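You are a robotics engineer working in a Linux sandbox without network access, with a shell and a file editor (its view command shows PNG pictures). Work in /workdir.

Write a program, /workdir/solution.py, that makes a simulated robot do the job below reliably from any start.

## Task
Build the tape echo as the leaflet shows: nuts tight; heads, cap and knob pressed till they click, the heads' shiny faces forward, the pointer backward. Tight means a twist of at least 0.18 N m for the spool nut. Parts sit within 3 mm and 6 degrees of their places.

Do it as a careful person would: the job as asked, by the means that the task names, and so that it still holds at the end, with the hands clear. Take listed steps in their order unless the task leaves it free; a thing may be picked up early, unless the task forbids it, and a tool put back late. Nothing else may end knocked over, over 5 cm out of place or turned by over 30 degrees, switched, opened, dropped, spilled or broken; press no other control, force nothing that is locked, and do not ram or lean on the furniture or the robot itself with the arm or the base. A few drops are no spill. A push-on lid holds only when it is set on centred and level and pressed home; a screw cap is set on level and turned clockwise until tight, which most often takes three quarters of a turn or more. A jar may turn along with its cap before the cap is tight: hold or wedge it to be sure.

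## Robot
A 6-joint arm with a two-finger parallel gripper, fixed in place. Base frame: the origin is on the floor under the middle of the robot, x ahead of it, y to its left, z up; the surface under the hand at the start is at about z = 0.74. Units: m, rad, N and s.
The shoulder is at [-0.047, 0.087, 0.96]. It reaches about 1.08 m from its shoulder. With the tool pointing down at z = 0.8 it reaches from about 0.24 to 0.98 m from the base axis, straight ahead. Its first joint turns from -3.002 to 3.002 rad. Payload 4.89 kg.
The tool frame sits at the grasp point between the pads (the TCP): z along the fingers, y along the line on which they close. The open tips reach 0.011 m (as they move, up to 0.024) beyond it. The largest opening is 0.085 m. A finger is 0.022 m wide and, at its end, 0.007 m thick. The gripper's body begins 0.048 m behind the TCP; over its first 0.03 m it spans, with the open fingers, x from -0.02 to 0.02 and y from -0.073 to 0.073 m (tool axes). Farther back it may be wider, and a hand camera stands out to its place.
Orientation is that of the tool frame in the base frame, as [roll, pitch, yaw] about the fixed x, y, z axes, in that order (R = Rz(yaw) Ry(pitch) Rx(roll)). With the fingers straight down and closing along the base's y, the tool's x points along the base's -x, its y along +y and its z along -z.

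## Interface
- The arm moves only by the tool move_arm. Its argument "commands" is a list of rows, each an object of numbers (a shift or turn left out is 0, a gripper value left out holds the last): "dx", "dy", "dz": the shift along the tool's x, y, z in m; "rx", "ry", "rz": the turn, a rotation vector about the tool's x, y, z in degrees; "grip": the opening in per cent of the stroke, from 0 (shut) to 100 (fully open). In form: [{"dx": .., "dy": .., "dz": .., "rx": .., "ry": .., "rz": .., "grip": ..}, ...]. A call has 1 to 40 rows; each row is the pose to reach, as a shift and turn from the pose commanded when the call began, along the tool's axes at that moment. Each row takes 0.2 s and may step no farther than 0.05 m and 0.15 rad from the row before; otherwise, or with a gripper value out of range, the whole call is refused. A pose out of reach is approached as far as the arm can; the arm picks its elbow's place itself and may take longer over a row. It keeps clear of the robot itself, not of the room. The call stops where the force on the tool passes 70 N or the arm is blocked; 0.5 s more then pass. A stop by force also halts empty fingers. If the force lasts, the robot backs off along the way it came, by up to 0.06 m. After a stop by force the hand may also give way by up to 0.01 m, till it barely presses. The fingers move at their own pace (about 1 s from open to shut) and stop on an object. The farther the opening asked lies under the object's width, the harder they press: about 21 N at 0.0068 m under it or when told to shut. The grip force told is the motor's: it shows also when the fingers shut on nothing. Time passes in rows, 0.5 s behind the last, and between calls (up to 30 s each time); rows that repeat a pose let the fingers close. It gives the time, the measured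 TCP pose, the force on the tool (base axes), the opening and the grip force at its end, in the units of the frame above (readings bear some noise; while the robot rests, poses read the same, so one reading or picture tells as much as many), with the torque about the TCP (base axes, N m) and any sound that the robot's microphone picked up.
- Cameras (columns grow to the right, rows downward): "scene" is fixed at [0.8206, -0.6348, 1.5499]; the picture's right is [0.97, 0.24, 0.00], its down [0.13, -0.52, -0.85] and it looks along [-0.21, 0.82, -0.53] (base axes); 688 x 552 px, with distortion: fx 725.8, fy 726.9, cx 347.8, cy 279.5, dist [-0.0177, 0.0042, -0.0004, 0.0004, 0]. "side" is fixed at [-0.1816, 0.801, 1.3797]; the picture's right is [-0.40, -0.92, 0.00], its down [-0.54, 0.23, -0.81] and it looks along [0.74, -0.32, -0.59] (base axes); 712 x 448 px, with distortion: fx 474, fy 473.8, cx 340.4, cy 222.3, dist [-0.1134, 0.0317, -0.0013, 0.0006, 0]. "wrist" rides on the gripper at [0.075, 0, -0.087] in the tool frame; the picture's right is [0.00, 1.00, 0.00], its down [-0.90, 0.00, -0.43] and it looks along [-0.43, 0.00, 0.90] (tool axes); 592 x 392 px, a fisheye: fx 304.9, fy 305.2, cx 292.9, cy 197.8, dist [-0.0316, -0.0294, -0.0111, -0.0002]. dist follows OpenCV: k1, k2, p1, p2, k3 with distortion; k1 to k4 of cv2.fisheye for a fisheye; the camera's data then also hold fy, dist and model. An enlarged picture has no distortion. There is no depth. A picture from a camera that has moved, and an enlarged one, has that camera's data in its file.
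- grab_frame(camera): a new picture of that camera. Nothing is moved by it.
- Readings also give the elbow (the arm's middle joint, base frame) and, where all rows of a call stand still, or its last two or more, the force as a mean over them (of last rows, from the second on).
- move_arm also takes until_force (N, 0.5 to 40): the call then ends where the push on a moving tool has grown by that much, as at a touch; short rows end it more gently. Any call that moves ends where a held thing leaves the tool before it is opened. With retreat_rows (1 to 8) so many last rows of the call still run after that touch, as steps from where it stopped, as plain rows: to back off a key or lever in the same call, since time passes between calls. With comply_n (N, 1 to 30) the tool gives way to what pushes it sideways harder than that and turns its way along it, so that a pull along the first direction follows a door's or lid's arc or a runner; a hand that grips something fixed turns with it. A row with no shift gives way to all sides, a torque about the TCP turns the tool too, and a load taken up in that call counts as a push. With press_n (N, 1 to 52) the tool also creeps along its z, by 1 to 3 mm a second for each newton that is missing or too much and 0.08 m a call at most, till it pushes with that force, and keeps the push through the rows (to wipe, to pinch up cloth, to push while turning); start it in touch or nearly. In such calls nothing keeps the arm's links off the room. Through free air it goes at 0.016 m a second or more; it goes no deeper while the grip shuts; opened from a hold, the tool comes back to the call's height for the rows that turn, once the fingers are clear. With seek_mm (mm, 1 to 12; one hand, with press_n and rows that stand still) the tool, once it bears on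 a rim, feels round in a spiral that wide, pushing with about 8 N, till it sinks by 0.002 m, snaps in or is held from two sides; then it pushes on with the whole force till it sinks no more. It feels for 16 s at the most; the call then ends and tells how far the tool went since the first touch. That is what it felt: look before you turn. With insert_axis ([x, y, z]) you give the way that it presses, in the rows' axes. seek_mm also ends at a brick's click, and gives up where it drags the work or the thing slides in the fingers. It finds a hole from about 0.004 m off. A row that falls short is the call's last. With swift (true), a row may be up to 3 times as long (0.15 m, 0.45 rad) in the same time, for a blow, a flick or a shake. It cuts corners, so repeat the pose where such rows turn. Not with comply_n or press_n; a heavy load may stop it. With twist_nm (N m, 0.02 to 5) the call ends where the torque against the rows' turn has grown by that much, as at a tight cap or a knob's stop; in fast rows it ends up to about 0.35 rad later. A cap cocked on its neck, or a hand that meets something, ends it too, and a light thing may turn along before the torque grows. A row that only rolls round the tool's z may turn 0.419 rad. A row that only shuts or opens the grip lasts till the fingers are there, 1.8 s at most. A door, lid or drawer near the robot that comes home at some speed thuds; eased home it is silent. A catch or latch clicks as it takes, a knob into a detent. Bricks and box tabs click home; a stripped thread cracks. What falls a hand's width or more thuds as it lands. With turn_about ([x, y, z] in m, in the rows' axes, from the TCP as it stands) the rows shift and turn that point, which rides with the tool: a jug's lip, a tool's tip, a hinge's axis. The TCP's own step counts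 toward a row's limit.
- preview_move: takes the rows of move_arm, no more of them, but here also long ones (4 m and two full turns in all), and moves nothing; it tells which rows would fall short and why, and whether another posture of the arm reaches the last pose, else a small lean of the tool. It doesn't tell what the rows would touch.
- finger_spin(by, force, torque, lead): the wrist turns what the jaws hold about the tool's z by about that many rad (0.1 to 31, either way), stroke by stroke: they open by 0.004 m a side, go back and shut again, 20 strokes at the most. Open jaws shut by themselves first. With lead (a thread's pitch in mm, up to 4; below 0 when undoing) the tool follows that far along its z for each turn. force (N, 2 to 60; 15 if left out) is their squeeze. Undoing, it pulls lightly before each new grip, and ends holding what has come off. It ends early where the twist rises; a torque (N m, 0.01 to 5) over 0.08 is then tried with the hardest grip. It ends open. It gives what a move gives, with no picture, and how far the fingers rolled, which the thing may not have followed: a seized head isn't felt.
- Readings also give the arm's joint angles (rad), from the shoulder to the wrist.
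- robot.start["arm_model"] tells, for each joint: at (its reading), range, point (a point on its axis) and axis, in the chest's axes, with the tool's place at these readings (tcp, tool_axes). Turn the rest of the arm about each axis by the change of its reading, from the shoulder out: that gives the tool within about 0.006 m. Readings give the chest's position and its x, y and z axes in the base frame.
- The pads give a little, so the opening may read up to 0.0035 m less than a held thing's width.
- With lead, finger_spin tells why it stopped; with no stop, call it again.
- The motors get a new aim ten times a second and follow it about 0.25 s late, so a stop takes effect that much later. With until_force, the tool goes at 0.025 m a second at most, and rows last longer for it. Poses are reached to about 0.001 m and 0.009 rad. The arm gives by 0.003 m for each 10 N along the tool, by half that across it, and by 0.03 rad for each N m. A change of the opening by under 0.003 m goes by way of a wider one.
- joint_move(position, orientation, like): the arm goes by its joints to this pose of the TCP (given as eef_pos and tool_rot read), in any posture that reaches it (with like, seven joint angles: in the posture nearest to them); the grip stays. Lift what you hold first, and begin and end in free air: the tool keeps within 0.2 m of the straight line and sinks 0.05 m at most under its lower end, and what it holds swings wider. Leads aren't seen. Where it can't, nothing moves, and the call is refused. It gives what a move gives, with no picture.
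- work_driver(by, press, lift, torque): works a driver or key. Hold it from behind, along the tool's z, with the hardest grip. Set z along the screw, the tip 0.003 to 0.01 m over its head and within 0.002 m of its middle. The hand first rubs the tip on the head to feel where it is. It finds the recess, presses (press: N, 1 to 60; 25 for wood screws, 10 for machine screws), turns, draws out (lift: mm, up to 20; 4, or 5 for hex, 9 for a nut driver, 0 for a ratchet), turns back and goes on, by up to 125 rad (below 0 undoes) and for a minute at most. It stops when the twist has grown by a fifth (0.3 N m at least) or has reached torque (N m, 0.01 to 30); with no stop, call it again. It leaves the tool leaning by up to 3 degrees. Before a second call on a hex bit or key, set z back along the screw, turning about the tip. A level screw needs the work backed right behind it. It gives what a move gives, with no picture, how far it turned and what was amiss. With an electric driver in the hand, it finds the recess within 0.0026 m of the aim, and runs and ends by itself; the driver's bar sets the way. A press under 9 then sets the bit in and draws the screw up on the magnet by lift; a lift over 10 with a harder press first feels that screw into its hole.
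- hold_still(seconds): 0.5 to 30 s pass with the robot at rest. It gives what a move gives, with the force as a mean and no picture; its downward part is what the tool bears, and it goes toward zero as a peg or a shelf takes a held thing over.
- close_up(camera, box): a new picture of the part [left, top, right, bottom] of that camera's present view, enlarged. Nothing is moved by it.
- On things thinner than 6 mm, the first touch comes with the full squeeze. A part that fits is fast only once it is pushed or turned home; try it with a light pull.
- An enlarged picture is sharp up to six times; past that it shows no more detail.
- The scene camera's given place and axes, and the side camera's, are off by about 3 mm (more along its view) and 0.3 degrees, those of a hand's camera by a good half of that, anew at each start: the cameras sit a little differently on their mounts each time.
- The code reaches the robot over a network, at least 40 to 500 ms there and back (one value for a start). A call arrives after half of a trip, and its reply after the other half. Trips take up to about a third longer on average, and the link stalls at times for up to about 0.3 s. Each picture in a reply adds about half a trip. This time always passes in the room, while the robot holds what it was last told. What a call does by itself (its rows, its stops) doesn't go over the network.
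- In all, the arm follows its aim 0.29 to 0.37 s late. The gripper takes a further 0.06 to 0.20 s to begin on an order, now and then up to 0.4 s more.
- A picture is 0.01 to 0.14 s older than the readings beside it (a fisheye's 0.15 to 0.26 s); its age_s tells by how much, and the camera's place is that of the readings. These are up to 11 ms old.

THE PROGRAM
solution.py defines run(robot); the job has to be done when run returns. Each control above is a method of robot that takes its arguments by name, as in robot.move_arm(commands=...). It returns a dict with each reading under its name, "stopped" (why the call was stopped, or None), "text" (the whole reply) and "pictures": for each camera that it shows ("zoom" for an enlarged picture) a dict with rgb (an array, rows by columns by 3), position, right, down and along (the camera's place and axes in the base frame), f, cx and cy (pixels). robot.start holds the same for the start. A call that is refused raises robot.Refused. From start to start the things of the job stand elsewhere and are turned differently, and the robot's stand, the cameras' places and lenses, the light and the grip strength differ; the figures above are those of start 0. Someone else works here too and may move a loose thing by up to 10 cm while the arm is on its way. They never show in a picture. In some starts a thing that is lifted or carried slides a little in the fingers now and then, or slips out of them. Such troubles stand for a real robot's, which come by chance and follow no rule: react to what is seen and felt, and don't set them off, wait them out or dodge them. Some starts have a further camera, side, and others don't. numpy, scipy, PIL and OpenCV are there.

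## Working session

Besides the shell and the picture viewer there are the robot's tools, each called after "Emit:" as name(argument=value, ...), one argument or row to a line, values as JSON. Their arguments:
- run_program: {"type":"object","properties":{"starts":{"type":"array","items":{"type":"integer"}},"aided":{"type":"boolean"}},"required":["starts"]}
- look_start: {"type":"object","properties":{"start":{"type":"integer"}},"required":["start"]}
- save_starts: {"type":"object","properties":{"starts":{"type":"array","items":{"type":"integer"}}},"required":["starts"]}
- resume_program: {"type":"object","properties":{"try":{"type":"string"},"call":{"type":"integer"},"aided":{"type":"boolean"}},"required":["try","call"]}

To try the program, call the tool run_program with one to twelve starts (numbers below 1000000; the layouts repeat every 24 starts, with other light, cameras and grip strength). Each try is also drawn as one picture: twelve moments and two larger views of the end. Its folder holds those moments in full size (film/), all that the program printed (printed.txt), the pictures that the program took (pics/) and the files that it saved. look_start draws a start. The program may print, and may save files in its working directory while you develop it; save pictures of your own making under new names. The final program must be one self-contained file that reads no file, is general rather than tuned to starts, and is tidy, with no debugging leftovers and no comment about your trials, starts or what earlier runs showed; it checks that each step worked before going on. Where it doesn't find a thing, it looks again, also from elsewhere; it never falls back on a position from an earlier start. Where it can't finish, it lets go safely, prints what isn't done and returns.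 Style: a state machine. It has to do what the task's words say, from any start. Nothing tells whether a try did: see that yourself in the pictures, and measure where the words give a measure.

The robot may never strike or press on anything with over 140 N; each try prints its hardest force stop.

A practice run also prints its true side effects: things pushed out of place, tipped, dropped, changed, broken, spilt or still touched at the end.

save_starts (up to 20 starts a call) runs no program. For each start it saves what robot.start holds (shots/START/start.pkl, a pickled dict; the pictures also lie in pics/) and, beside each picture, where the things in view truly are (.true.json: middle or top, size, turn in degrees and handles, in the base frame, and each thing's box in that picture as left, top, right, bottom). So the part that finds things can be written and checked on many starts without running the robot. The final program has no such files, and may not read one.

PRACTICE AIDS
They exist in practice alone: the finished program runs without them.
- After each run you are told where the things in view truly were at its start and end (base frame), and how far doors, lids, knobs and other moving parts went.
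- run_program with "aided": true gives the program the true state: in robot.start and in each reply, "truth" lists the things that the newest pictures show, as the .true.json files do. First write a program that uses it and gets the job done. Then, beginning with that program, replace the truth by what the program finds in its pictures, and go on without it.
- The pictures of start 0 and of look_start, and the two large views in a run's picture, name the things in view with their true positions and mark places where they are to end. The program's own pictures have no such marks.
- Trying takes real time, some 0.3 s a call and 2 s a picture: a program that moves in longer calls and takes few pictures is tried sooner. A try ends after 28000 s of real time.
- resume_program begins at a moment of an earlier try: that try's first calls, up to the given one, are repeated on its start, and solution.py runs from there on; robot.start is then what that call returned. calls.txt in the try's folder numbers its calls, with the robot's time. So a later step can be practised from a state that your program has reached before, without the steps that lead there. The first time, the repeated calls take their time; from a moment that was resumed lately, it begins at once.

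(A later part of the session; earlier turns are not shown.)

```bash
cd /workdir; cat src/65_grasps.py src/60_world.py; cat /tmp/xb.py /tmp/xc.py
```

```text
# ---------------------------------------------------------------- choosing grasps

STANDOFF = 0.05
PAD = 11 * MM
FLOPS = np.arange(0, 56, 5) * DEG

# Ways of fitting the hand in, the roomiest first: (gap at each finger, padding, least room), in mm.
ROOMY, SNUG, TIGHT, GRAZING = np.array([(6, 3, 3), (4, 1, 2.5), (2.5, 0, 1.5), (2.5, 0, 0.3)]) * MM


class Grasp:
    """A tool pose on a part. A `direct` grasp takes it to its seat, any other to a place for a new grasp.

    The fingers should stop at `width` or a little under it; a part that is taken `askew` may turn between them.
    """

    def __init__(self, tool, part, width, opening, direct, askew):
        self.tool, self.width, self.opening, self.direct = tool, width, opening, direct
        self.narrowest = width / 2 if askew else width - 3.5 * MM
        self.hold = tool.inverse() @ part.pose


def backed(pose, distance=STANDOFF):
    return pose.moved(-distance * pose.R[:, 2])


def pinches(part, askew):
    """Yields the ways of closing on a part: tool axes, middle and (x, half width, z) of the points of touch.

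    They meet its faces squarely, a long part also near its ends, or with `askew` take it in any level direction.
    """
    shape = part.kind.shape
    if askew:
        for axes in part.pose.R.T @ spin(np.arange(0, 360, 15) * DEG) @ FLIPPED:
            x, y, z = ((part.kind.hull[::3] - shape.middle) @ axes).T
            half = np.ceil(np.abs(y) / MM) * MM
            if half.max() < 0.035:
                yield axes, shape.middle, np.c_[x, half, z][half > 0.7 * half.max()]
    elif len(shape.cylinders):
        touch = np.array([(0, r, shape.middle[2] - z) for r, low, high, _, _ in shape.cylinders
                          for z in np.linspace(low, high, int((high - low) / MM) + 1)])
        for angle in np.arange(0, 360, 10) * DEG:
            yield spin(angle) @ FLIPPED, shape.middle, touch
    else:
        low, high = shape.boxes[0]
        for axes in [*spin(np.arange(4) * 90 * DEG) @ FLIPPED, turn([90 * DEG, 0, 0]), turn([-90 * DEG, 0, 0])]:
            x, y, z = np.abs((high - low) / 2 @ axes)
            touch = np.array(list(itertools.product(np.arange(MM - x, x, 2 * MM), [y], np.arange(MM - z, z, 2 * MM))))
            for shift in (0, -0.035, 0.035)[:3 if high[0] > 0.04 else 1] if y < 0.035 else ():
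                yield axes, (low + high) / 2 + (shift, 0, 0), touch - shift * axes[0]


def candidates(part, askew):
    """All grasps from above that take a part well: tool places, tool axes, widths, widest widths and costs."""
    pitches = turn(np.arange(0, 360, 5)[:, None] * DEG * [0, 1, 0])
    across, along = [0, 3, -3, 6, -6, 10, -10, 20, -20], np.arange(-15, 6.1, 1.25)
    offsets = np.array(list(itertools.product(across, [0], along))) * MM
    found = []
    for axes, middle, touch in pinches(part, askew):
        R = part.pose.R @ axes @ pitches
        for i in np.flatnonzero((R[:, 2, 2] < -0.35) & (np.abs(R[:, 2, 1]) < 0.6)):
            x, half, z = np.moveaxis(touch @ pitches[i] + offsets[:, None], -1, 0)
            inside = np.minimum(PAD - np.abs(x), -z)
            width = 2 * np.where(inside > -1.2 * MM, half, 0).max(1)
            held = (np.clip(inside / (6 * MM), 0, 1) * (2 * half > width[:, None] - 1e-4)).sum(1)
            good = (held > 0) & ((inside > 2 * MM) & (2 * half > width[:, None] - 1e-4)).any(1)
            place = offsets[good] + tip_depth(width[good])[:, None] * UP
            found.append((part.pose(middle) - place @ R[i].T, np.tile(R[i], (good.sum(), 1, 1)), width[good],
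                          np.full(good.sum(), 2 * half.max()), held[good],
                          150 * np.abs(offsets[good, 0]) - 5 * offsets[good, 2] + 60 * abs(middle[0])))
    p, R, width, widest, held, off_middle = map(np.concatenate, zip(*found))
    lean = np.arccos(np.minimum(-R[:, 2, 2], 1))
    return p, R, width, widest, 1.5 * (1 - held / held.max()) + off_middle + lean / 3 + lean ** 2 / 2


def set_down_ways(part, p, R, width):
    """For grasps (p, R): the direction in the tool's frame to turn upward for setting the part down, and the
    angle through which it then still has to tip by itself (infinite where the hand would meet the table).

    A part that is upside down is first laid on its side; the long cover is turned right over by one end.
    """
    kind, axes = part.kind, part.pose.R.T @ R
    size = np.ptp(kind.shape.bounds, axis=0)
    by_halves = kind.slant(part.pose.R, np.eye(3)) > 125 * DEG and kind is not COVER
    if by_halves:
        aims = [unit(np.cross(axes[:, 2], [0, sign, 0])) for sign in (1, -1)]
    else:
        aims = [axes[:, 2] * same[2, 2] for same in kind.same]
    balls = hand_balls(np.median(width), 2 * MM)
    hull = (part.pose(kind.shape.points[::3]) - p[:, None]) @ R
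    ahead = hull[..., 2].min(1) > -20 * MM
    ups, flops = np.zeros_like(p), np.full(len(p), np.inf)
    for flop, aim in itertools.product(FLOPS[::-1], aims):
        way = unit(aim * aim[:, 2:] - UP)
        slender = size[2] * norm(dot(axes[:, :2], way[:, None]) / size[:2])
        up = np.cos(flop) * aim + np.sin(flop) * way
        good = ahead & (up[:, 2] < -0.3) & (flop < (16 * DEG if by_halves else 0.75 * np.arctan2(1, slender)))
        room = (up[good] @ balls[:, :3].T - balls[:, 3]).min(1) - dot(hull[good], up[good, None]).min(1)
        good[good] = room > 2.5 * MM
        ups[good], flops[good] = up[good], flop
    return ups, flops


def hand_room(world, p, R, width, opening, padding, without):
    """The least room for the hand at tool poses: shut, open, and on its way there along the fingers."""
    room = np.full(len(p), FAR)
    for gap, back in ((width, 0), (opening, 0), (opening, 0.3 * STANDOFF), (opening, STANDOFF)):
        rest = np.flatnonzero(room > 0)
        room[rest] = np.minimum(room[rest], world.clearance(p[rest] - back * R[rest, :, 2], R[rest],
                                                            hand_balls(gap, padding), without))
    return room


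def seatings(world, seat, part, hold, width, q):
    """Poses of a held part in its seat that leave room for the hand, the best first."""
    seated = world.deck @ seat.place
    poses = [Pose(seated(part.kind.shape.middle - R @ part.kind.shape.middle), seated.R @ R) for R in seat.turns]
    tools = [pose @ hold.inverse() for pose in poses]
    p, R = np.array([tool.p for tool in tools]), np.array([tool.R for tool in tools])
    shut = hand_room(world, p, R, width, width + 8 * MM, 0, part)
    room = hand_room(world, p, R, width, width + 8 * MM, 4 * MM, part) + shut
    joints = world.kinematics.solve(p, R)
    cost = 0.1 * np.abs(joints - q).max(-1) - 150 * np.minimum(room, 8 * MM) + np.maximum(np.abs(joints[:, 5]) - 2.7, 0)
    return [poses[i] for i in np.argsort(cost) if shut[i] > MM]


def resting_places(world, part, hold, width, q):
    """Tool poses that set a held part down on a free spot within easy reach, the best first."""
    tool = part.pose @ hold.inverse()
    (up,), (flop,) = set_down_ways(part, tool.p[None], tool.R[None], np.array([width]))
    up = up if np.isfinite(flop) else UP @ tool.R
    spots = np.array([world.at(x, y, 0) for x in range(-420, 421, 30) for y in range(-260, 61, 20)])
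    spots[:, 2] = floor_under(world.deck, spots)
    rings = spots[:, None] + np.array(circle(part.kind.shape.radius / MM + 30, 0)) * MM
    flat = (floor_under(world.deck, rings) == spots[:, 2:]).all(1) & (spots[:, 2] < world.deck.p[2])
    free = np.full(len(spots), 0.2)
    for other in world.loose:
        if other is not part:
            free = np.minimum(free, other.kind.shape.distance(other.pose.local(spots)) - part.kind.shape.radius)
    reach = norm((spots - world.kinematics.base)[:, :2])
    cost = norm(spots - part.pose.p) + 0.5 * norm(spots - world.deck.p) - 4 * np.minimum(free, 0.06)
    spots = spots[[i for i in np.argsort(cost) if flat[i] and free[i] > 0.025 and 0.36 < reach[i] < 0.85][:25]]
    R = spin(np.arange(0, 360, 20) * DEG) @ swing(up, UP)
    lowest = (hold(part.kind.hull) @ up).min()
    p = spots[:, None] - R @ (hold(part.kind.shape.middle) + (lowest - hold(part.kind.shape.middle) @ up) * up)
    rank = np.repeat(np.arange(len(spots)), len(R))
    p, R = p.reshape(-1, 3), np.tile(R, (len(spots), 1, 1))
    room = hand_room(world, p + 4 * MM * UP, R, width, width + 12 * MM, 2 * MM, part)
    cost = 0.03 * rank + 0.2 * np.abs(world.kinematics.solve(p, R) - q).max(-1) - 100 * np.minimum(room, 6 * MM)
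    return [Pose(p[i], R[i]) for i in np.argsort(cost) if room[i] > 0]


def grasps(world, part, seat, q, failed, askew):
    """Yields grasps for a part, the best first; with no seat, only those that set it down elsewhere.

    Grasps like the `failed` ones come late.
    """
    found = candidates(part, askew)
    rough = hand_balls(found[2].min())
    possible = world.clearance(*found[:2], rough[(rough[:, 3] > 0.03) | (rough[:, 2] > 0.018)][::2], part) > -MM
    if not possible.any():
        return
    p, R, width, widest, cost = (values[possible] for values in found)
    joints = world.kinematics.solve(p, R)
    cost += 0.08 * np.abs(joints - q).max(-1) + np.maximum(np.abs(joints[:, 5]) - 2.7, 0)
    for grasp in failed:
        cost += 1.5 * (np.abs(R[:, :, 1] @ grasp.tool.R[:, 1]) > 0.9) * (R[:, :, 2] @ grasp.tool.R[:, 2] > 0.97)
    eyes = p + R @ (CAMERA.p - STANDOFF * UP)
    for shape, pose in world.fixtures()[::2]:
        cost += 2 * shape.blocks(pose.local(part.middle() + 0 * eyes), pose.local(eyes))
    axes = part.pose.R.T @ R
    skew = np.arccos(np.clip((-axes[:, 2, 2, None] * part.kind.same[:, 2, 2]).max(1), -1, 1))
    upright = part.kind.slant(part.pose.R, np.eye(3)) < 3 * DEG
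    costs = {True: np.full(len(p), np.inf)}
    if seat and not askew and (upright or not (seat.clicks or seat.screws)):
        square = (np.abs(axes[:, 1, 1]) > 0.99) | bool(len(part.kind.shape.cylinders))
        costs[True] = np.where(square & (skew < (1 if seat.screws else 11) * DEG), cost + 6 * skew, np.inf)
    for direct, (gap, padding, least) in ((True, ROOMY), (True, SNUG), (False, ROOMY), (False, SNUG),
                                          (True, TIGHT), (False, TIGHT), (False, GRAZING)):
        if direct not in costs:
            costs[direct] = cost + (0 if askew else 4 * set_down_ways(part, p, R, width)[1])
        order = np.argsort(costs[direct])[:np.isfinite(costs[direct]).sum()]
        failures = 0
        for chunk in np.array_split(order, len(order) // 400 + 1):
            room = np.zeros(len(p))
            for shut, wide in set(zip(width[chunk], widest[chunk])):
                some = chunk[(width[chunk] == shut) & (widest[chunk] == wide)]
                room[some] = hand_room(world, p[some], R[some], shut, wide + 2 * gap, padding, part)
            for i in chunk[room[chunk] > least - 1e-5]:
                grasp = Grasp(Pose(p[i], R[i]), part, width[i], widest[i] + 2 * gap, direct, askew)
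                if (seatings(world, seat, part, grasp.hold, width[i], q) if direct else
                        resting_places(world, part, grasp.hold, width[i], q)):
                    yield grasp
                failures += 1
                if failures > 60:
                    break
            if failures > 60:
                break


# ---------------------------------------------------------------- room to move

FAR = 0.03
SIGHT = turn([0, -9 * DEG, 0]) @ UP
# The height of a way over the plate, and how far to the front it goes from its start and from its goal.
DETOURS = [(-1, 0, 0), (0.07, 0, 0), (0.1, 0, 0), (0.14, 0, 0), (0.14, 0.06, 0.06), (0.14, 0.15, 0), (0.14, 0, 0.15),
           (0.2, 0.12, 0.12), (0.25, 0.25, 0.25)]


class World:
    """The deck's place and the things on the bench; finds ways for the arm that touch none of them."""

    def __init__(self, kinematics, deck):
        self.kinematics = kinematics
        self.deck = deck
        self.loose, self.fitted = [], []

    def at(self, x, y, z):
        """A point given in mm in the deck's frame."""
        return self.deck(np.array([x, y, z]) * MM)

    def fixtures(self):
        return [(BENCH, self.deck), (POSTS, self.deck), (LEAFLET, self.deck @ LEAFLET_FOOT), (ROOM, self.deck)]

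    def bodies(self, without=None):
        return self.fixtures() + [(part.kind.shape, part.pose) for part in self.loose + self.fitted
                                  if part is not without]

    def room(self, centres, radii, without=None):
        """The least gap between balls (..., balls, 3) and the things around, up to FAR."""
        points, radii = centres.reshape(-1, 3), np.broadcast_to(radii, centres.shape[:-1]).ravel()
        lows, highs = points.T - radii - FAR, points.T + radii + FAR
        gaps = np.full(len(points), FAR)
        for shape, pose in self.bodies(without):
            corners = pose(shape.corners)
            low, high = corners.min(0), corners.max(0)
            near = np.flatnonzero((lows[2] < high[2]) & (lows[0] < high[0]) & (highs[0] > low[0])
                                  & (lows[1] < high[1]) & (highs[1] > low[1]))
            if len(near):
                gaps[near] = np.minimum(gaps[near], shape.distance(pose.local(points[near])) - radii[near])
        return gaps.reshape(centres.shape[:-1]).min(-1)

    def clearance(self, p, R, balls, without=None):
        """The room left by the arm and the hand's balls at many tool poses; -1 where out of reach."""
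        q = self.kinematics.solve(p, R)
        reached = self.kinematics.allows(q)
        result = np.full(len(p), -1.0)
        centres = p[reached, None] + balls[:, :3] @ R[reached].swapaxes(1, 2)
        result[reached] = np.minimum(self.room(centres, balls[:, 3], without),
                                     self.room(self.kinematics.chain(q[reached])[2], 0.07))
        return result

    def raised(self, pose, height, forward):
        """The pose lifted to a height over the plate, taken to the front and drawn in until it is in reach."""
        p = pose.p + UP * max(0.0, self.deck.p[2] + height - pose.p[2]) - forward * self.deck.R[:, 1]
        home = unit((self.kinematics.base - p) * (1, 1, 0))
        for pull in np.arange(0, 0.4, 0.015):
            if self.kinematics.allows(self.kinematics.solve(p + pull * home, pose.R), 0.22):
                return Pose(p + pull * home, pose.R)
        return pose

    def route(self, start, goal, balls, without=None):
        """Poses that lead clear of everything from the start to the goal, or None."""
        for height, leaving, coming in DETOURS:
            first, second = self.raised(start, height, leaving), self.raised(goal, height, coming)
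            if not np.isfinite([self.kinematics.solve(end.p, end.R) for end in (first, second)]).all():
                continue
            way = self.kinematics.sweep(first, second)
            if norm(first.p - start.p) > MM:
                way = straight(start, first, 0.03) + [first] + way
            if norm(second.p - goal.p) > MM:
                way = way + [second] + straight(second, goal, 0.03)
            fine = [start] + [pose for a, b in zip([start] + way, way) for pose in straight(a, b, 0.012)]
            p, R = np.array([pose.p for pose in fine]), np.array([pose.R for pose in fine])
            room = self.clearance(p, R, balls, without)
            wanted = np.minimum(room[0] + 0.25 * norm(p - p[0]), room[-1] + 0.25 * norm(p - p[-1]))
            if room[-1] > 0 and (room >= np.minimum(wanted, 0.014) - MM).all():
                return way
        return None

    def viewpoints(self, point, distance, side, q, balls):
        """Tool poses from which the hand's camera sees a point from about that side, the best first."""
        pitches = np.array([-23, -9, 5, 18, 32, 45]) * DEG
        R = attitude(np.arange(0, 360, 15)[:, None] * DEG, pitches).reshape(-1, 3, 3)
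        eyes = point - distance * R @ SIGHT
        p = eyes - R @ CAMERA.p
        good = self.clearance(p, R, balls) > 0.02
        for shape, pose in self.fixtures()[::2]:
            good &= ~shape.blocks(pose.local(point + 0 * eyes + 0.01 * UP), pose.local(eyes))
        cost = 5 * norm(unit(eyes - point) - unit(side)) + 0.4 * np.abs(self.kinematics.solve(p, R) - q).max(-1)
        return [Pose(p[i], R[i]) for i in np.argsort(cost) if good[i]]
r=COVER.rotations[Lie.LODGED]; COVER.rotations[Lie.LODGED]=r[r[:,2,2]>.6]
def accounts(kind, views, point, deck, lie):
    rot = kind.rotations[lie]
    for _ in range(2):
        (w0,m0),(w1,m1)=[match(kind,v,point,rot) for v in views[:2]]
        e0,e1=[v.camera.p for v in views[:2]]; r0,r1=unit(m0-e0),unit(m1-e1); n=np.cross(r0,r1)
        X=e0+r0*(dot(np.cross(e1-e0,r1),n)/dot(n,n))[:,None]; g=dot(e1-e0,unit(n))
        weights=np.sqrt(w0*w1)*np.exp(-(g/(kind.shape.radius/4))**2); point=X[weights.argmax()]
    for _ in range(5):
        best=weights.argmax(); R=rot[best]
        weights[kind.angle(rot, R) < 15 * DEG] = 0
        yield refit(kind, Pose(X[best]-R@kind.shape.middle,R), views, deck, lie)
r=COVER.rotations[Lie.LODGED]; COVER.rotations[Lie.LODGED]=r[(r[:,2,2]>.6)|(r[:,2,2]<-.8)]
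def accounts(kind, views, point, deck, lie):
    rot = kind.rotations[lie]
    for _ in range(2):
        (w0,m0),(w1,m1)=[match(kind,v,point,rot) for v in views[:2]]
        e0,e1=[v.camera.p for v in views[:2]]; r0,r1=unit(m0-e0),unit(m1-e1); n=np.cross(r0,r1)
        X=e0+r0*(dot(np.cross(e1-e0,r1),n)/dot(n,n))[:,None]; g=dot(e1-e0,unit(n))
        weights=np.sqrt(w0*w1)*np.exp(-(g/(kind.shape.radius/4))**2); point=X[weights.argmax()]
    for _ in range(5):
        best=weights.argmax(); R=rot[best]
        weights[kind.angle(rot, R) < 15 * DEG] = 0
        yield refit(kind, Pose(X[best]-R@kind.shape.middle,R), views, deck, lie)
```

```bash
cd /workdir; cat src/00_head.py src/40_parts.py src/30_bench.py
```

```text
"""Builds the tape echo as its leaflet shows.

Everything is found with the cameras by fitting measured shapes to the edges in the pictures. A state
machine then takes each part through look, pick, (set upright,) place, fit and check.
Lengths are in metres, except in the shape tables, which are in millimetres.
"""
import collections
import enum
import functools
import itertools

import cv2
import numpy as np
from numpy.lib.stride_tricks import sliding_window_view
from scipy import ndimage, sparse
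from scipy.spatial.transform import Rotation

MM = 0.001
DEG = np.pi / 180
UP = np.array([0.0, 0.0, 1.0])


# ---------------------------------------------------------------- geometry

def dot(a, b):
    return np.einsum("...i,...i->...", a, b)


def norm(v):
    return np.sqrt(dot(v, v))


def unit(v):
    return v / np.maximum(norm(v), 1e-12)[..., None]


def turn(vector):
    """Rotation matrix of a rotation vector (or of many)."""
    vector = np.asarray(vector, float)
    return Rotation.from_rotvec(vector.reshape(-1, 3)).as_matrix().reshape(vector.shape + (3,))


def turn_of(matrix):
    return Rotation.from_matrix(matrix.reshape(-1, 3, 3)).as_rotvec().reshape(matrix.shape[:-1])


def spin(angle):
    return turn(np.asarray(angle, float)[..., None] * UP)


def swing(a, b):
    """The shortest rotation that takes direction a to direction b."""
    axis = np.cross(a, b) + [1e-12, 0, 0]
    return turn(unit(axis) * np.arctan2(norm(axis), dot(a, b))[..., None])


def wrap(angle):
    return (angle + np.pi) % (2 * np.pi) - np.pi


def heading(v):
    return np.arctan2(v[..., 1], v[..., 0])


class Pose:
    """A rigid placement: position p and rotation matrix R."""

    def __init__(self, p=(0, 0, 0), R=None):
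        self.p = np.array(p, float)
        self.R = np.eye(3) if R is None else np.array(R, float)

    def __matmul__(self, other):
        return Pose(self.p + self.R @ other.p, self.R @ other.R)

    def __call__(self, points):
        return self.p + np.asarray(points, float) @ self.R.T

    def local(self, points):
        return (np.asarray(points, float) - self.p) @ self.R

    def inverse(self):
        return Pose(-self.p @ self.R, self.R.T)

    def moved(self, shift):
        return Pose(self.p + shift, self.R)

    def tilt(self):
        return np.arccos(np.clip(self.R[2, 2], -1, 1))


# ---------------------------------------------------------------- the parts

# Colours as the lowest and the highest (lightness, redness, blueness); see View.colours.
RED = (-2.0, 0.4, -0.25), (0.5, 1.3, 0.25)
YELLOW = (-1.5, -0.02, -1.5), (0.5, 0.25, -0.5)
GREEN = (-2.0, -0.8, -0.55), (0.2, -0.33, -0.08)
BLUE = (-1.6, -0.6, 0.28), (0.5, -0.12, 0.7)
BRASS = (-1.9, -0.12, -0.8), (0.7, 0.28, -0.22)
WHITE = (-0.55, -0.08, -0.1), (0.8, 0.12, 0.2)
METAL = (-1.0, -0.08, -0.06), (0.8, 0.1, 0.2)
DARK_INK = (-2.5, -0.08, -0.7), (-0.8, 0.2, 0.25)
PALE_INK = (-1.0, -0.12, -0.15), (0.8, 0.2, 0.2)
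BLACK = (-2.5, -0.08, -0.15), (-0.85, 0.15, 0.25)
GLOSSY_BLACK = (-2.5, -0.08, -0.15), (-0.55, 0.15, 0.25)
MIRROR = (-1.3, -0.12, -0.15), (0.8, 0.15, 0.22)
ANY = (-9, -9, -9), (9, 9, 9)

LETTER_E = [[(-4.5, -5.5), (4.4, -5.5), (4.4, -3.6), (-2.2, -3.6), (-2.2, -0.95), (3.7, -0.95), (3.7, 0.95),
             (-2.2, 0.95), (-2.2, 3.6), (4.4, 3.6), (4.4, 5.5), (-4.5, 5.5)]]
LETTER_P = [[(-4.65, -5.5), (-2.35, -5.5), (-2.35, -1.6), (1.6, -1.6), (3.7, -0.6), (4.6, 2), (3.7, 4.6),
             (1.6, 5.5), (-4.65, 5.5)], [(-2.35, 0.25), (1.2, 0.25), (2.3, 2), (1.2, 3.65), (-2.35, 3.65)]]
LETTER_R = [[(-4.5, -5.15), (-2.3, -5.15), (-2.3, -1.2), (0.2, -1.2), (2.4, -5.15), (4.9, -5.15), (2.3, -0.7),
             (4.2, 0.8), (4.2, 3.4), (1.8, 5.15), (-4.5, 5.15)],
            [(-2.3, 0.5), (1.1, 0.5), (2.1, 2), (1.1, 3.45), (-2.3, 3.45)]]
TURNED, FLIPPED = np.diag([-1.0, -1, 1]), np.diag([1.0, -1, -1])

# How a part lies: on level ground, between the table and the board's edge, or caught on anything at any angle.
Lie = enum.Enum("Lie", "FLAT LEANING LODGED")


def likeness(colours, span):
    """How well colours lie within a span (..., 2, 3), from 0 to 1."""
    excess = np.maximum(np.maximum(span[..., 0, :] - colours, colours - span[..., 1, :]), 0) / (0.3, 0.1, 0.12)
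    return np.exp(-dot(excess, excess))


class Kind:
    """A sort of part: its shape (from the middle of its underside), its paint and its symmetry.

    `patches` are (colour, outline) on its flat faces, later ones over earlier ones. A `round_` kind looks
    the same at any turn about its axis; `same` is a half turn that leaves it as it was, and `twin` one
    that changes only its paint.
    """

    def __init__(self, name, colour, cylinders=(), boxes=(), patches=(), lines=(), round_=True, same=None,
                 twin=None, step=1.5):
        self.name, self.round, self.twin = name, round_, twin
        self.same = np.array([np.eye(3)] + ([] if same is None else [same]))
        self.shape = Shape(cylinders, boxes, [outline for _, outline in patches] + list(lines), step)
        self.palette = list(dict.fromkeys([colour] + [paint for paint, _ in patches]))
        skin = self.shape.skin()
        self.hull = np.vstack([skin, self.shape.points])
        marks = [Shape(lines=[outline], step=0.5).points for _, outline in patches]
        marks = [np.stack(np.meshgrid(*(np.arange(low, high + 1e-6, 0.6 * step * MM) for low, high
                                        in zip(mark.min(0), mark.max(0)))), -1).reshape(-1, 3) for mark in marks]
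        skin = np.vstack([skin[norm(skin[:, None] - self.shape.points).min(1) > 0.9 * step * MM], *marks])
        paint, keep = np.zeros(len(skin), int), np.ones(len(skin), bool)
        for patch, outline in patches:
            outline = np.array(outline)
            axis = np.ptp(outline, axis=0).argmin()
            flat = np.delete(outline, axis, 1).astype(np.float32)
            for i in np.flatnonzero(np.abs(skin[:, axis] / MM - outline[0, axis]) < 1):
                depth = cv2.pointPolygonTest(flat, tuple(np.delete(skin[i], axis) / MM), True)
                paint[i] = self.palette.index(patch) if depth > 0 else paint[i]
                keep[i] &= abs(depth) > 0.5 and (depth < 0 or patch is not ANY)
        self.skin, self.paint = skin[keep], paint[keep]
        self.normals, self.palette = self.shape.normals(self.skin), np.array(self.palette)
        turns = spin(np.arange(0, 360, 10) * DEG)
        size = np.ptp(self.shape.bounds, axis=0)
        sides = swing(np.vstack([np.eye(3), -np.eye(3)])[np.tile(size < 3 * size.min(), 2)], UP)
        tilts = turn(np.array([0, 18, 34])[:, None, None] * DEG * turns[::3, :, 0])
        spiral = spin(np.arange(200) * 2.4) @ turn(np.arccos(np.linspace(1, -1, 200))[:, None] * [1, 0, 0])
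        self.rotations = {Lie.FLAT: self._distinct(turns @ sides[:, None]),
                          Lie.LEANING: self._distinct(tilts[:, :, None] @ turns[::1 if same is not None else 2]),
                          Lie.LODGED: (spiral[:, None] @ turns[:1 if cylinders else 18]).reshape(-1, 3, 3)}

    def _distinct(self, rotations):
        kept = rotations.reshape(-1, 3, 3)[:1]
        for R in rotations.reshape(-1, 3, 3):
            if self.angle(kept, R).min() > 4 * DEG:
                kept = np.concatenate([kept, [R]])
        return kept

    def slant(self, a, b):
        """The least angle between the axes in two ways of standing (of `a` there may be many)."""
        return np.arccos(np.clip(dot((a[..., None, :, :] @ self.same)[..., 2], b[:, 2]).max(-1), -1, 1))

    def angle(self, a, b):
        """The least angle between two ways of standing (of `a` there may be many)."""
        cosine = ((a[..., None, :, :] @ self.same * b).sum((-1, -2)).max(-1) - 1) / 2
        return self.slant(a, b) if self.round else np.arccos(np.clip(cosine, -1, 1))

    def faces(self, eye, stride=1):
        """Tells which points of the skin face the eyes (..., 3) in the part's frame."""
        eye, skin = eye[..., None, :], self.skin[::stride]
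        return (dot(unit(eye - skin), self.normals[::stride]) > 0.3) & ~self.shape.blocks(skin, eye)


def bore(radius, height):
    return [(ANY, circle(radius, 0)), (ANY, circle(radius, height))]


def head(name, colour, ink, letter):
    plate = [(x, -11.3, z) for x, z, _ in rectangle(0, 15.25, 12, 8.5)]
    strokes = [(paint, [(x, y, 21) for x, y in line + line[:1]]) for paint, line in zip((ink, colour), letter)]
    return Kind(name, colour, boxes=[((-8.95, -11, 0), (8.95, 11, 20.5))], round_=False, twin=Pose(R=TURNED),
                patches=[(MIRROR, plate), *strokes, *((ANY, circle(2.1, 0, 0, y)) for y in (-5, 5))],
                lines=[rectangle(0, 0, 17.9, 22, 9.8)])


def spool(name, colour, core):
    return Kind(name, colour, [(29, 0, 1.8), (core, 1.8, 11.2), (29, 11.2, 13)], patches=bore(4.4, 13),
                same=FLIPPED, step=2.5)


ERASE = head("erase head", RED, PALE_INK, LETTER_E)
RECORD = head("record head", YELLOW, DARK_INK, LETTER_R)
PLAY = head("play head", GREEN, PALE_INK, LETTER_P)
COVER = Kind("head cover", BLACK, round_=False, same=TURNED, step=3,
             boxes=[((-45.5, -17, 20), (45.5, 17, 28))]
             + [((x, -17, 0), (x + 2, 17, 20)) for x in (-45.5, 43.5)]
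             + [((x, -10, 0), (x + 15, 10, 3.3)) for x in (-60.5, 45.5)],
             patches=[(MIRROR, rectangle(0, 0, 74, 6, 28.2))]
             + [(ANY, circle(3.75, z, x)) for x in (-53, 53) for z in (0, 3.3)])
ROLLER = Kind("guide roller", WHITE, [(11, 0, 3), (9, 3, 14), (11, 14, 17)], patches=bore(3.4, 17), same=FLIPPED)
SLEEVE = Kind("capstan sleeve", BRASS, [(8, 0, 18)], patches=bore(3.4, 18), same=FLIPPED)
PINCH = Kind("pinch roller", BLACK, [(15.5, 0, 16)], same=FLIPPED,
             patches=[(METAL, circle(7, z)) for z in (0, 16)] + bore(3.4, 16))
CAP = Kind("roller cap", MIRROR, [(9, 0, 11.6)], patches=[(ANY, circle(3.3, 0))])
FULL_SPOOL, EMPTY_SPOOL = spool("full spool", RED, 25), spool("empty spool", BLUE, 10)
NUT = Kind("spool nut", METAL, [(8, 0, 3), (13, 3, 12)], patches=bore(3.3, 12))
KNOB = Kind("speed knob", GLOSSY_BLACK, [(14, 0, 3), (11.8, 3, 17.5)], round_=False,
            patches=[(WHITE, rectangle(0, 6.65, 1.8, 11.7, 18)), (ANY, circle(3.3, 0))])


class Seat:
    """Where a part belongs, in mm in the deck's frame; at the height `entry` it meets the top of its post."""

    def __init__(self, kind, place, height, entry, clicks=False, screws=False):
        self.kind, self.clicks, self.screws = kind, clicks, screws
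        self.place, self.entry = Pose(np.array([*place, height]) * MM), (entry - height) * MM
        self.name = f"{kind.name} at {place[0]}, {place[1]} mm on the deck"
        self.turns = (spin(np.arange(0, 360 if kind.round else 1, 10) * DEG)[:, None] @ kind.same).reshape(-1, 3, 3)


# The leaflet's steps, in their order.
SEATS = [*(Seat(kind, (x, -50), 0, 8.3, clicks=True) for kind, x in zip((ERASE, RECORD, PLAY), HEAD_X)),
         Seat(COVER, (-18, -50), 0, 13.5),
         *(Seat(ROLLER, place, 3.7, 26) for place in GUIDE_POSTS),
         Seat(SLEEVE, CAPSTAN, 3.7, 26),
         Seat(PINCH, PINCH_POST, 3.7, 31),
         Seat(CAP, PINCH_POST, 22.5, 31, clicks=True),
         *(Seat(kind, place, 5, 32) for kind, place in zip((FULL_SPOOL, EMPTY_SPOOL), SPINDLES)),
         *(Seat(NUT, place, 18.5, 32, screws=True) for place in SPINDLES),
         Seat(KNOB, SHAFT, 3.7, 12, clicks=True)]


# ---------------------------------------------------------------- the work place
# All in mm in the deck's frame: origin in the middle of its top plate, x to the right, y backward, z up.

TABLE_Z, BOARD_Z = -62, -50
PLATE_HEIGHT = 0.74 - TABLE_Z * MM
HEAD_X = (-48, -18, 12)
GUIDE_POSTS = ((-98, -64), (-112, -12), (112, -12))
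CAPSTAN, PINCH_POST, SPINDLES, SHAFT = (66, -22), (66, -47), ((-78, 46), (78, 46)), (0, 50)

DECK_MARKS = Shape(lines=[rectangle(0, 0, 264, 174)] + [rectangle(x, -50, 22, 26) for x in HEAD_X], step=3)
POSTS = Shape([(3, 0, 26, *at) for at in (*GUIDE_POSTS, CAPSTAN)] + [(3, 0, 31, *PINCH_POST), (3, 0, 12, *SHAFT)]
              + [(5.6, 0, 3.7, *at) for at in (*GUIDE_POSTS, CAPSTAN, PINCH_POST)]
              + [(17, 0, 5, *at) for at in SPINDLES] + [(4, 0, 32, *at) for at in SPINDLES]
              + [(3, 0, 13.5, x, -50) for x in (-71, 35)]
              + [(1.75, 0, 8.3, x, y) for x in HEAD_X for y in (-55, -45)], step=3)
BENCH = Shape(boxes=[((-135, -90, -120), (135, 90, 0)), ((-370, -105, -120), (370, 105, BOARD_Z)),
                     ((-600, -370, -120), (600, 225, TABLE_Z))], edged=False)
LEVELS = [Shape(boxes=[box / MM], edged=False) for box in BENCH.boxes[1:]]
ROOM = Shape([(25, TABLE_Z, 1200, x, 170) for x in (-590, 590)],
             [((-1500, 225, -100), (1500, 500, 1200)), ((-1200, -300, -100), (-610, 225, 1200))], edged=False)
LEAFLET = Shape(boxes=[((-212, 0, 0), (212, 120, 310))], edged=False)
LEAFLET_FOOT = Pose(np.array([0, 119, TABLE_Z]) * MM, turn([-12 * DEG, 0, 0]))


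def find_deck(view):
    """The deck's pose by its row of red, yellow and green squares, or None."""
    red, green, blue = np.moveaxis(view.tone, -1, 0)
    spots = []
    for mask in (red - green > 0.5, (green - blue > 0.5) & (np.abs(red - green - 0.15) < 0.25),
                 (green - red > 0.2) & (green - blue > 0.1)):
        _, _, stats, middles = cv2.connectedComponentsWithStats(mask.astype(np.uint8))
        spots.append(view.on_level(middles[1:][stats[1:, cv2.CC_STAT_AREA] > 10], PLATE_HEIGHT))
    best, deck = 0.3, None
    for left, right in itertools.product(spots[0], spots[2]):
        middle = (left + right) / 2
        if abs(norm(right - left) - 60 * MM) < 12 * MM and (norm(spots[1] - middle) < 10 * MM).any():
            R = spin(heading(right - left))
            pose = fit(DECK_MARKS, Pose(middle - R @ [HEAD_X[1] * MM, -50 * MM, 0], R), [view],
                       np.array([12, 10, 8, 6, 4, 3, 2, 2]) * MM, np.array([0, 0, 1, 1e3, 1e3, 0]))
            score, _ = support(DECK_MARKS, pose, [view], 1.2 * MM)
            if score > best:
                best, deck = score, Pose(pose.p, spin(heading(pose.R[:, 0])))
    return deck


def floor_under(deck, points):
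    """The height of the table, the board or the deck's plate under points."""
    local = deck.local(points)
    level = np.full(local.shape[:-1], TABLE_Z * MM)
    for low, high in BENCH.boxes[1::-1]:
        level[((local[..., :2] > low[:2]) & (local[..., :2] < high[:2])).all(-1)] = high[2]
    return deck.p[2] + level


def on_bench(deck, points, margin):
    """Tells which points lie over the table and clear of the leaflet."""
    x, y, _ = np.moveaxis(deck.local(points), -1, 0) / MM
    free = LEAFLET.distance((deck @ LEAFLET_FOOT).local(points)) > margin
    return free & (np.abs(x) < 600) & (y > -365) & (y < 227)
```

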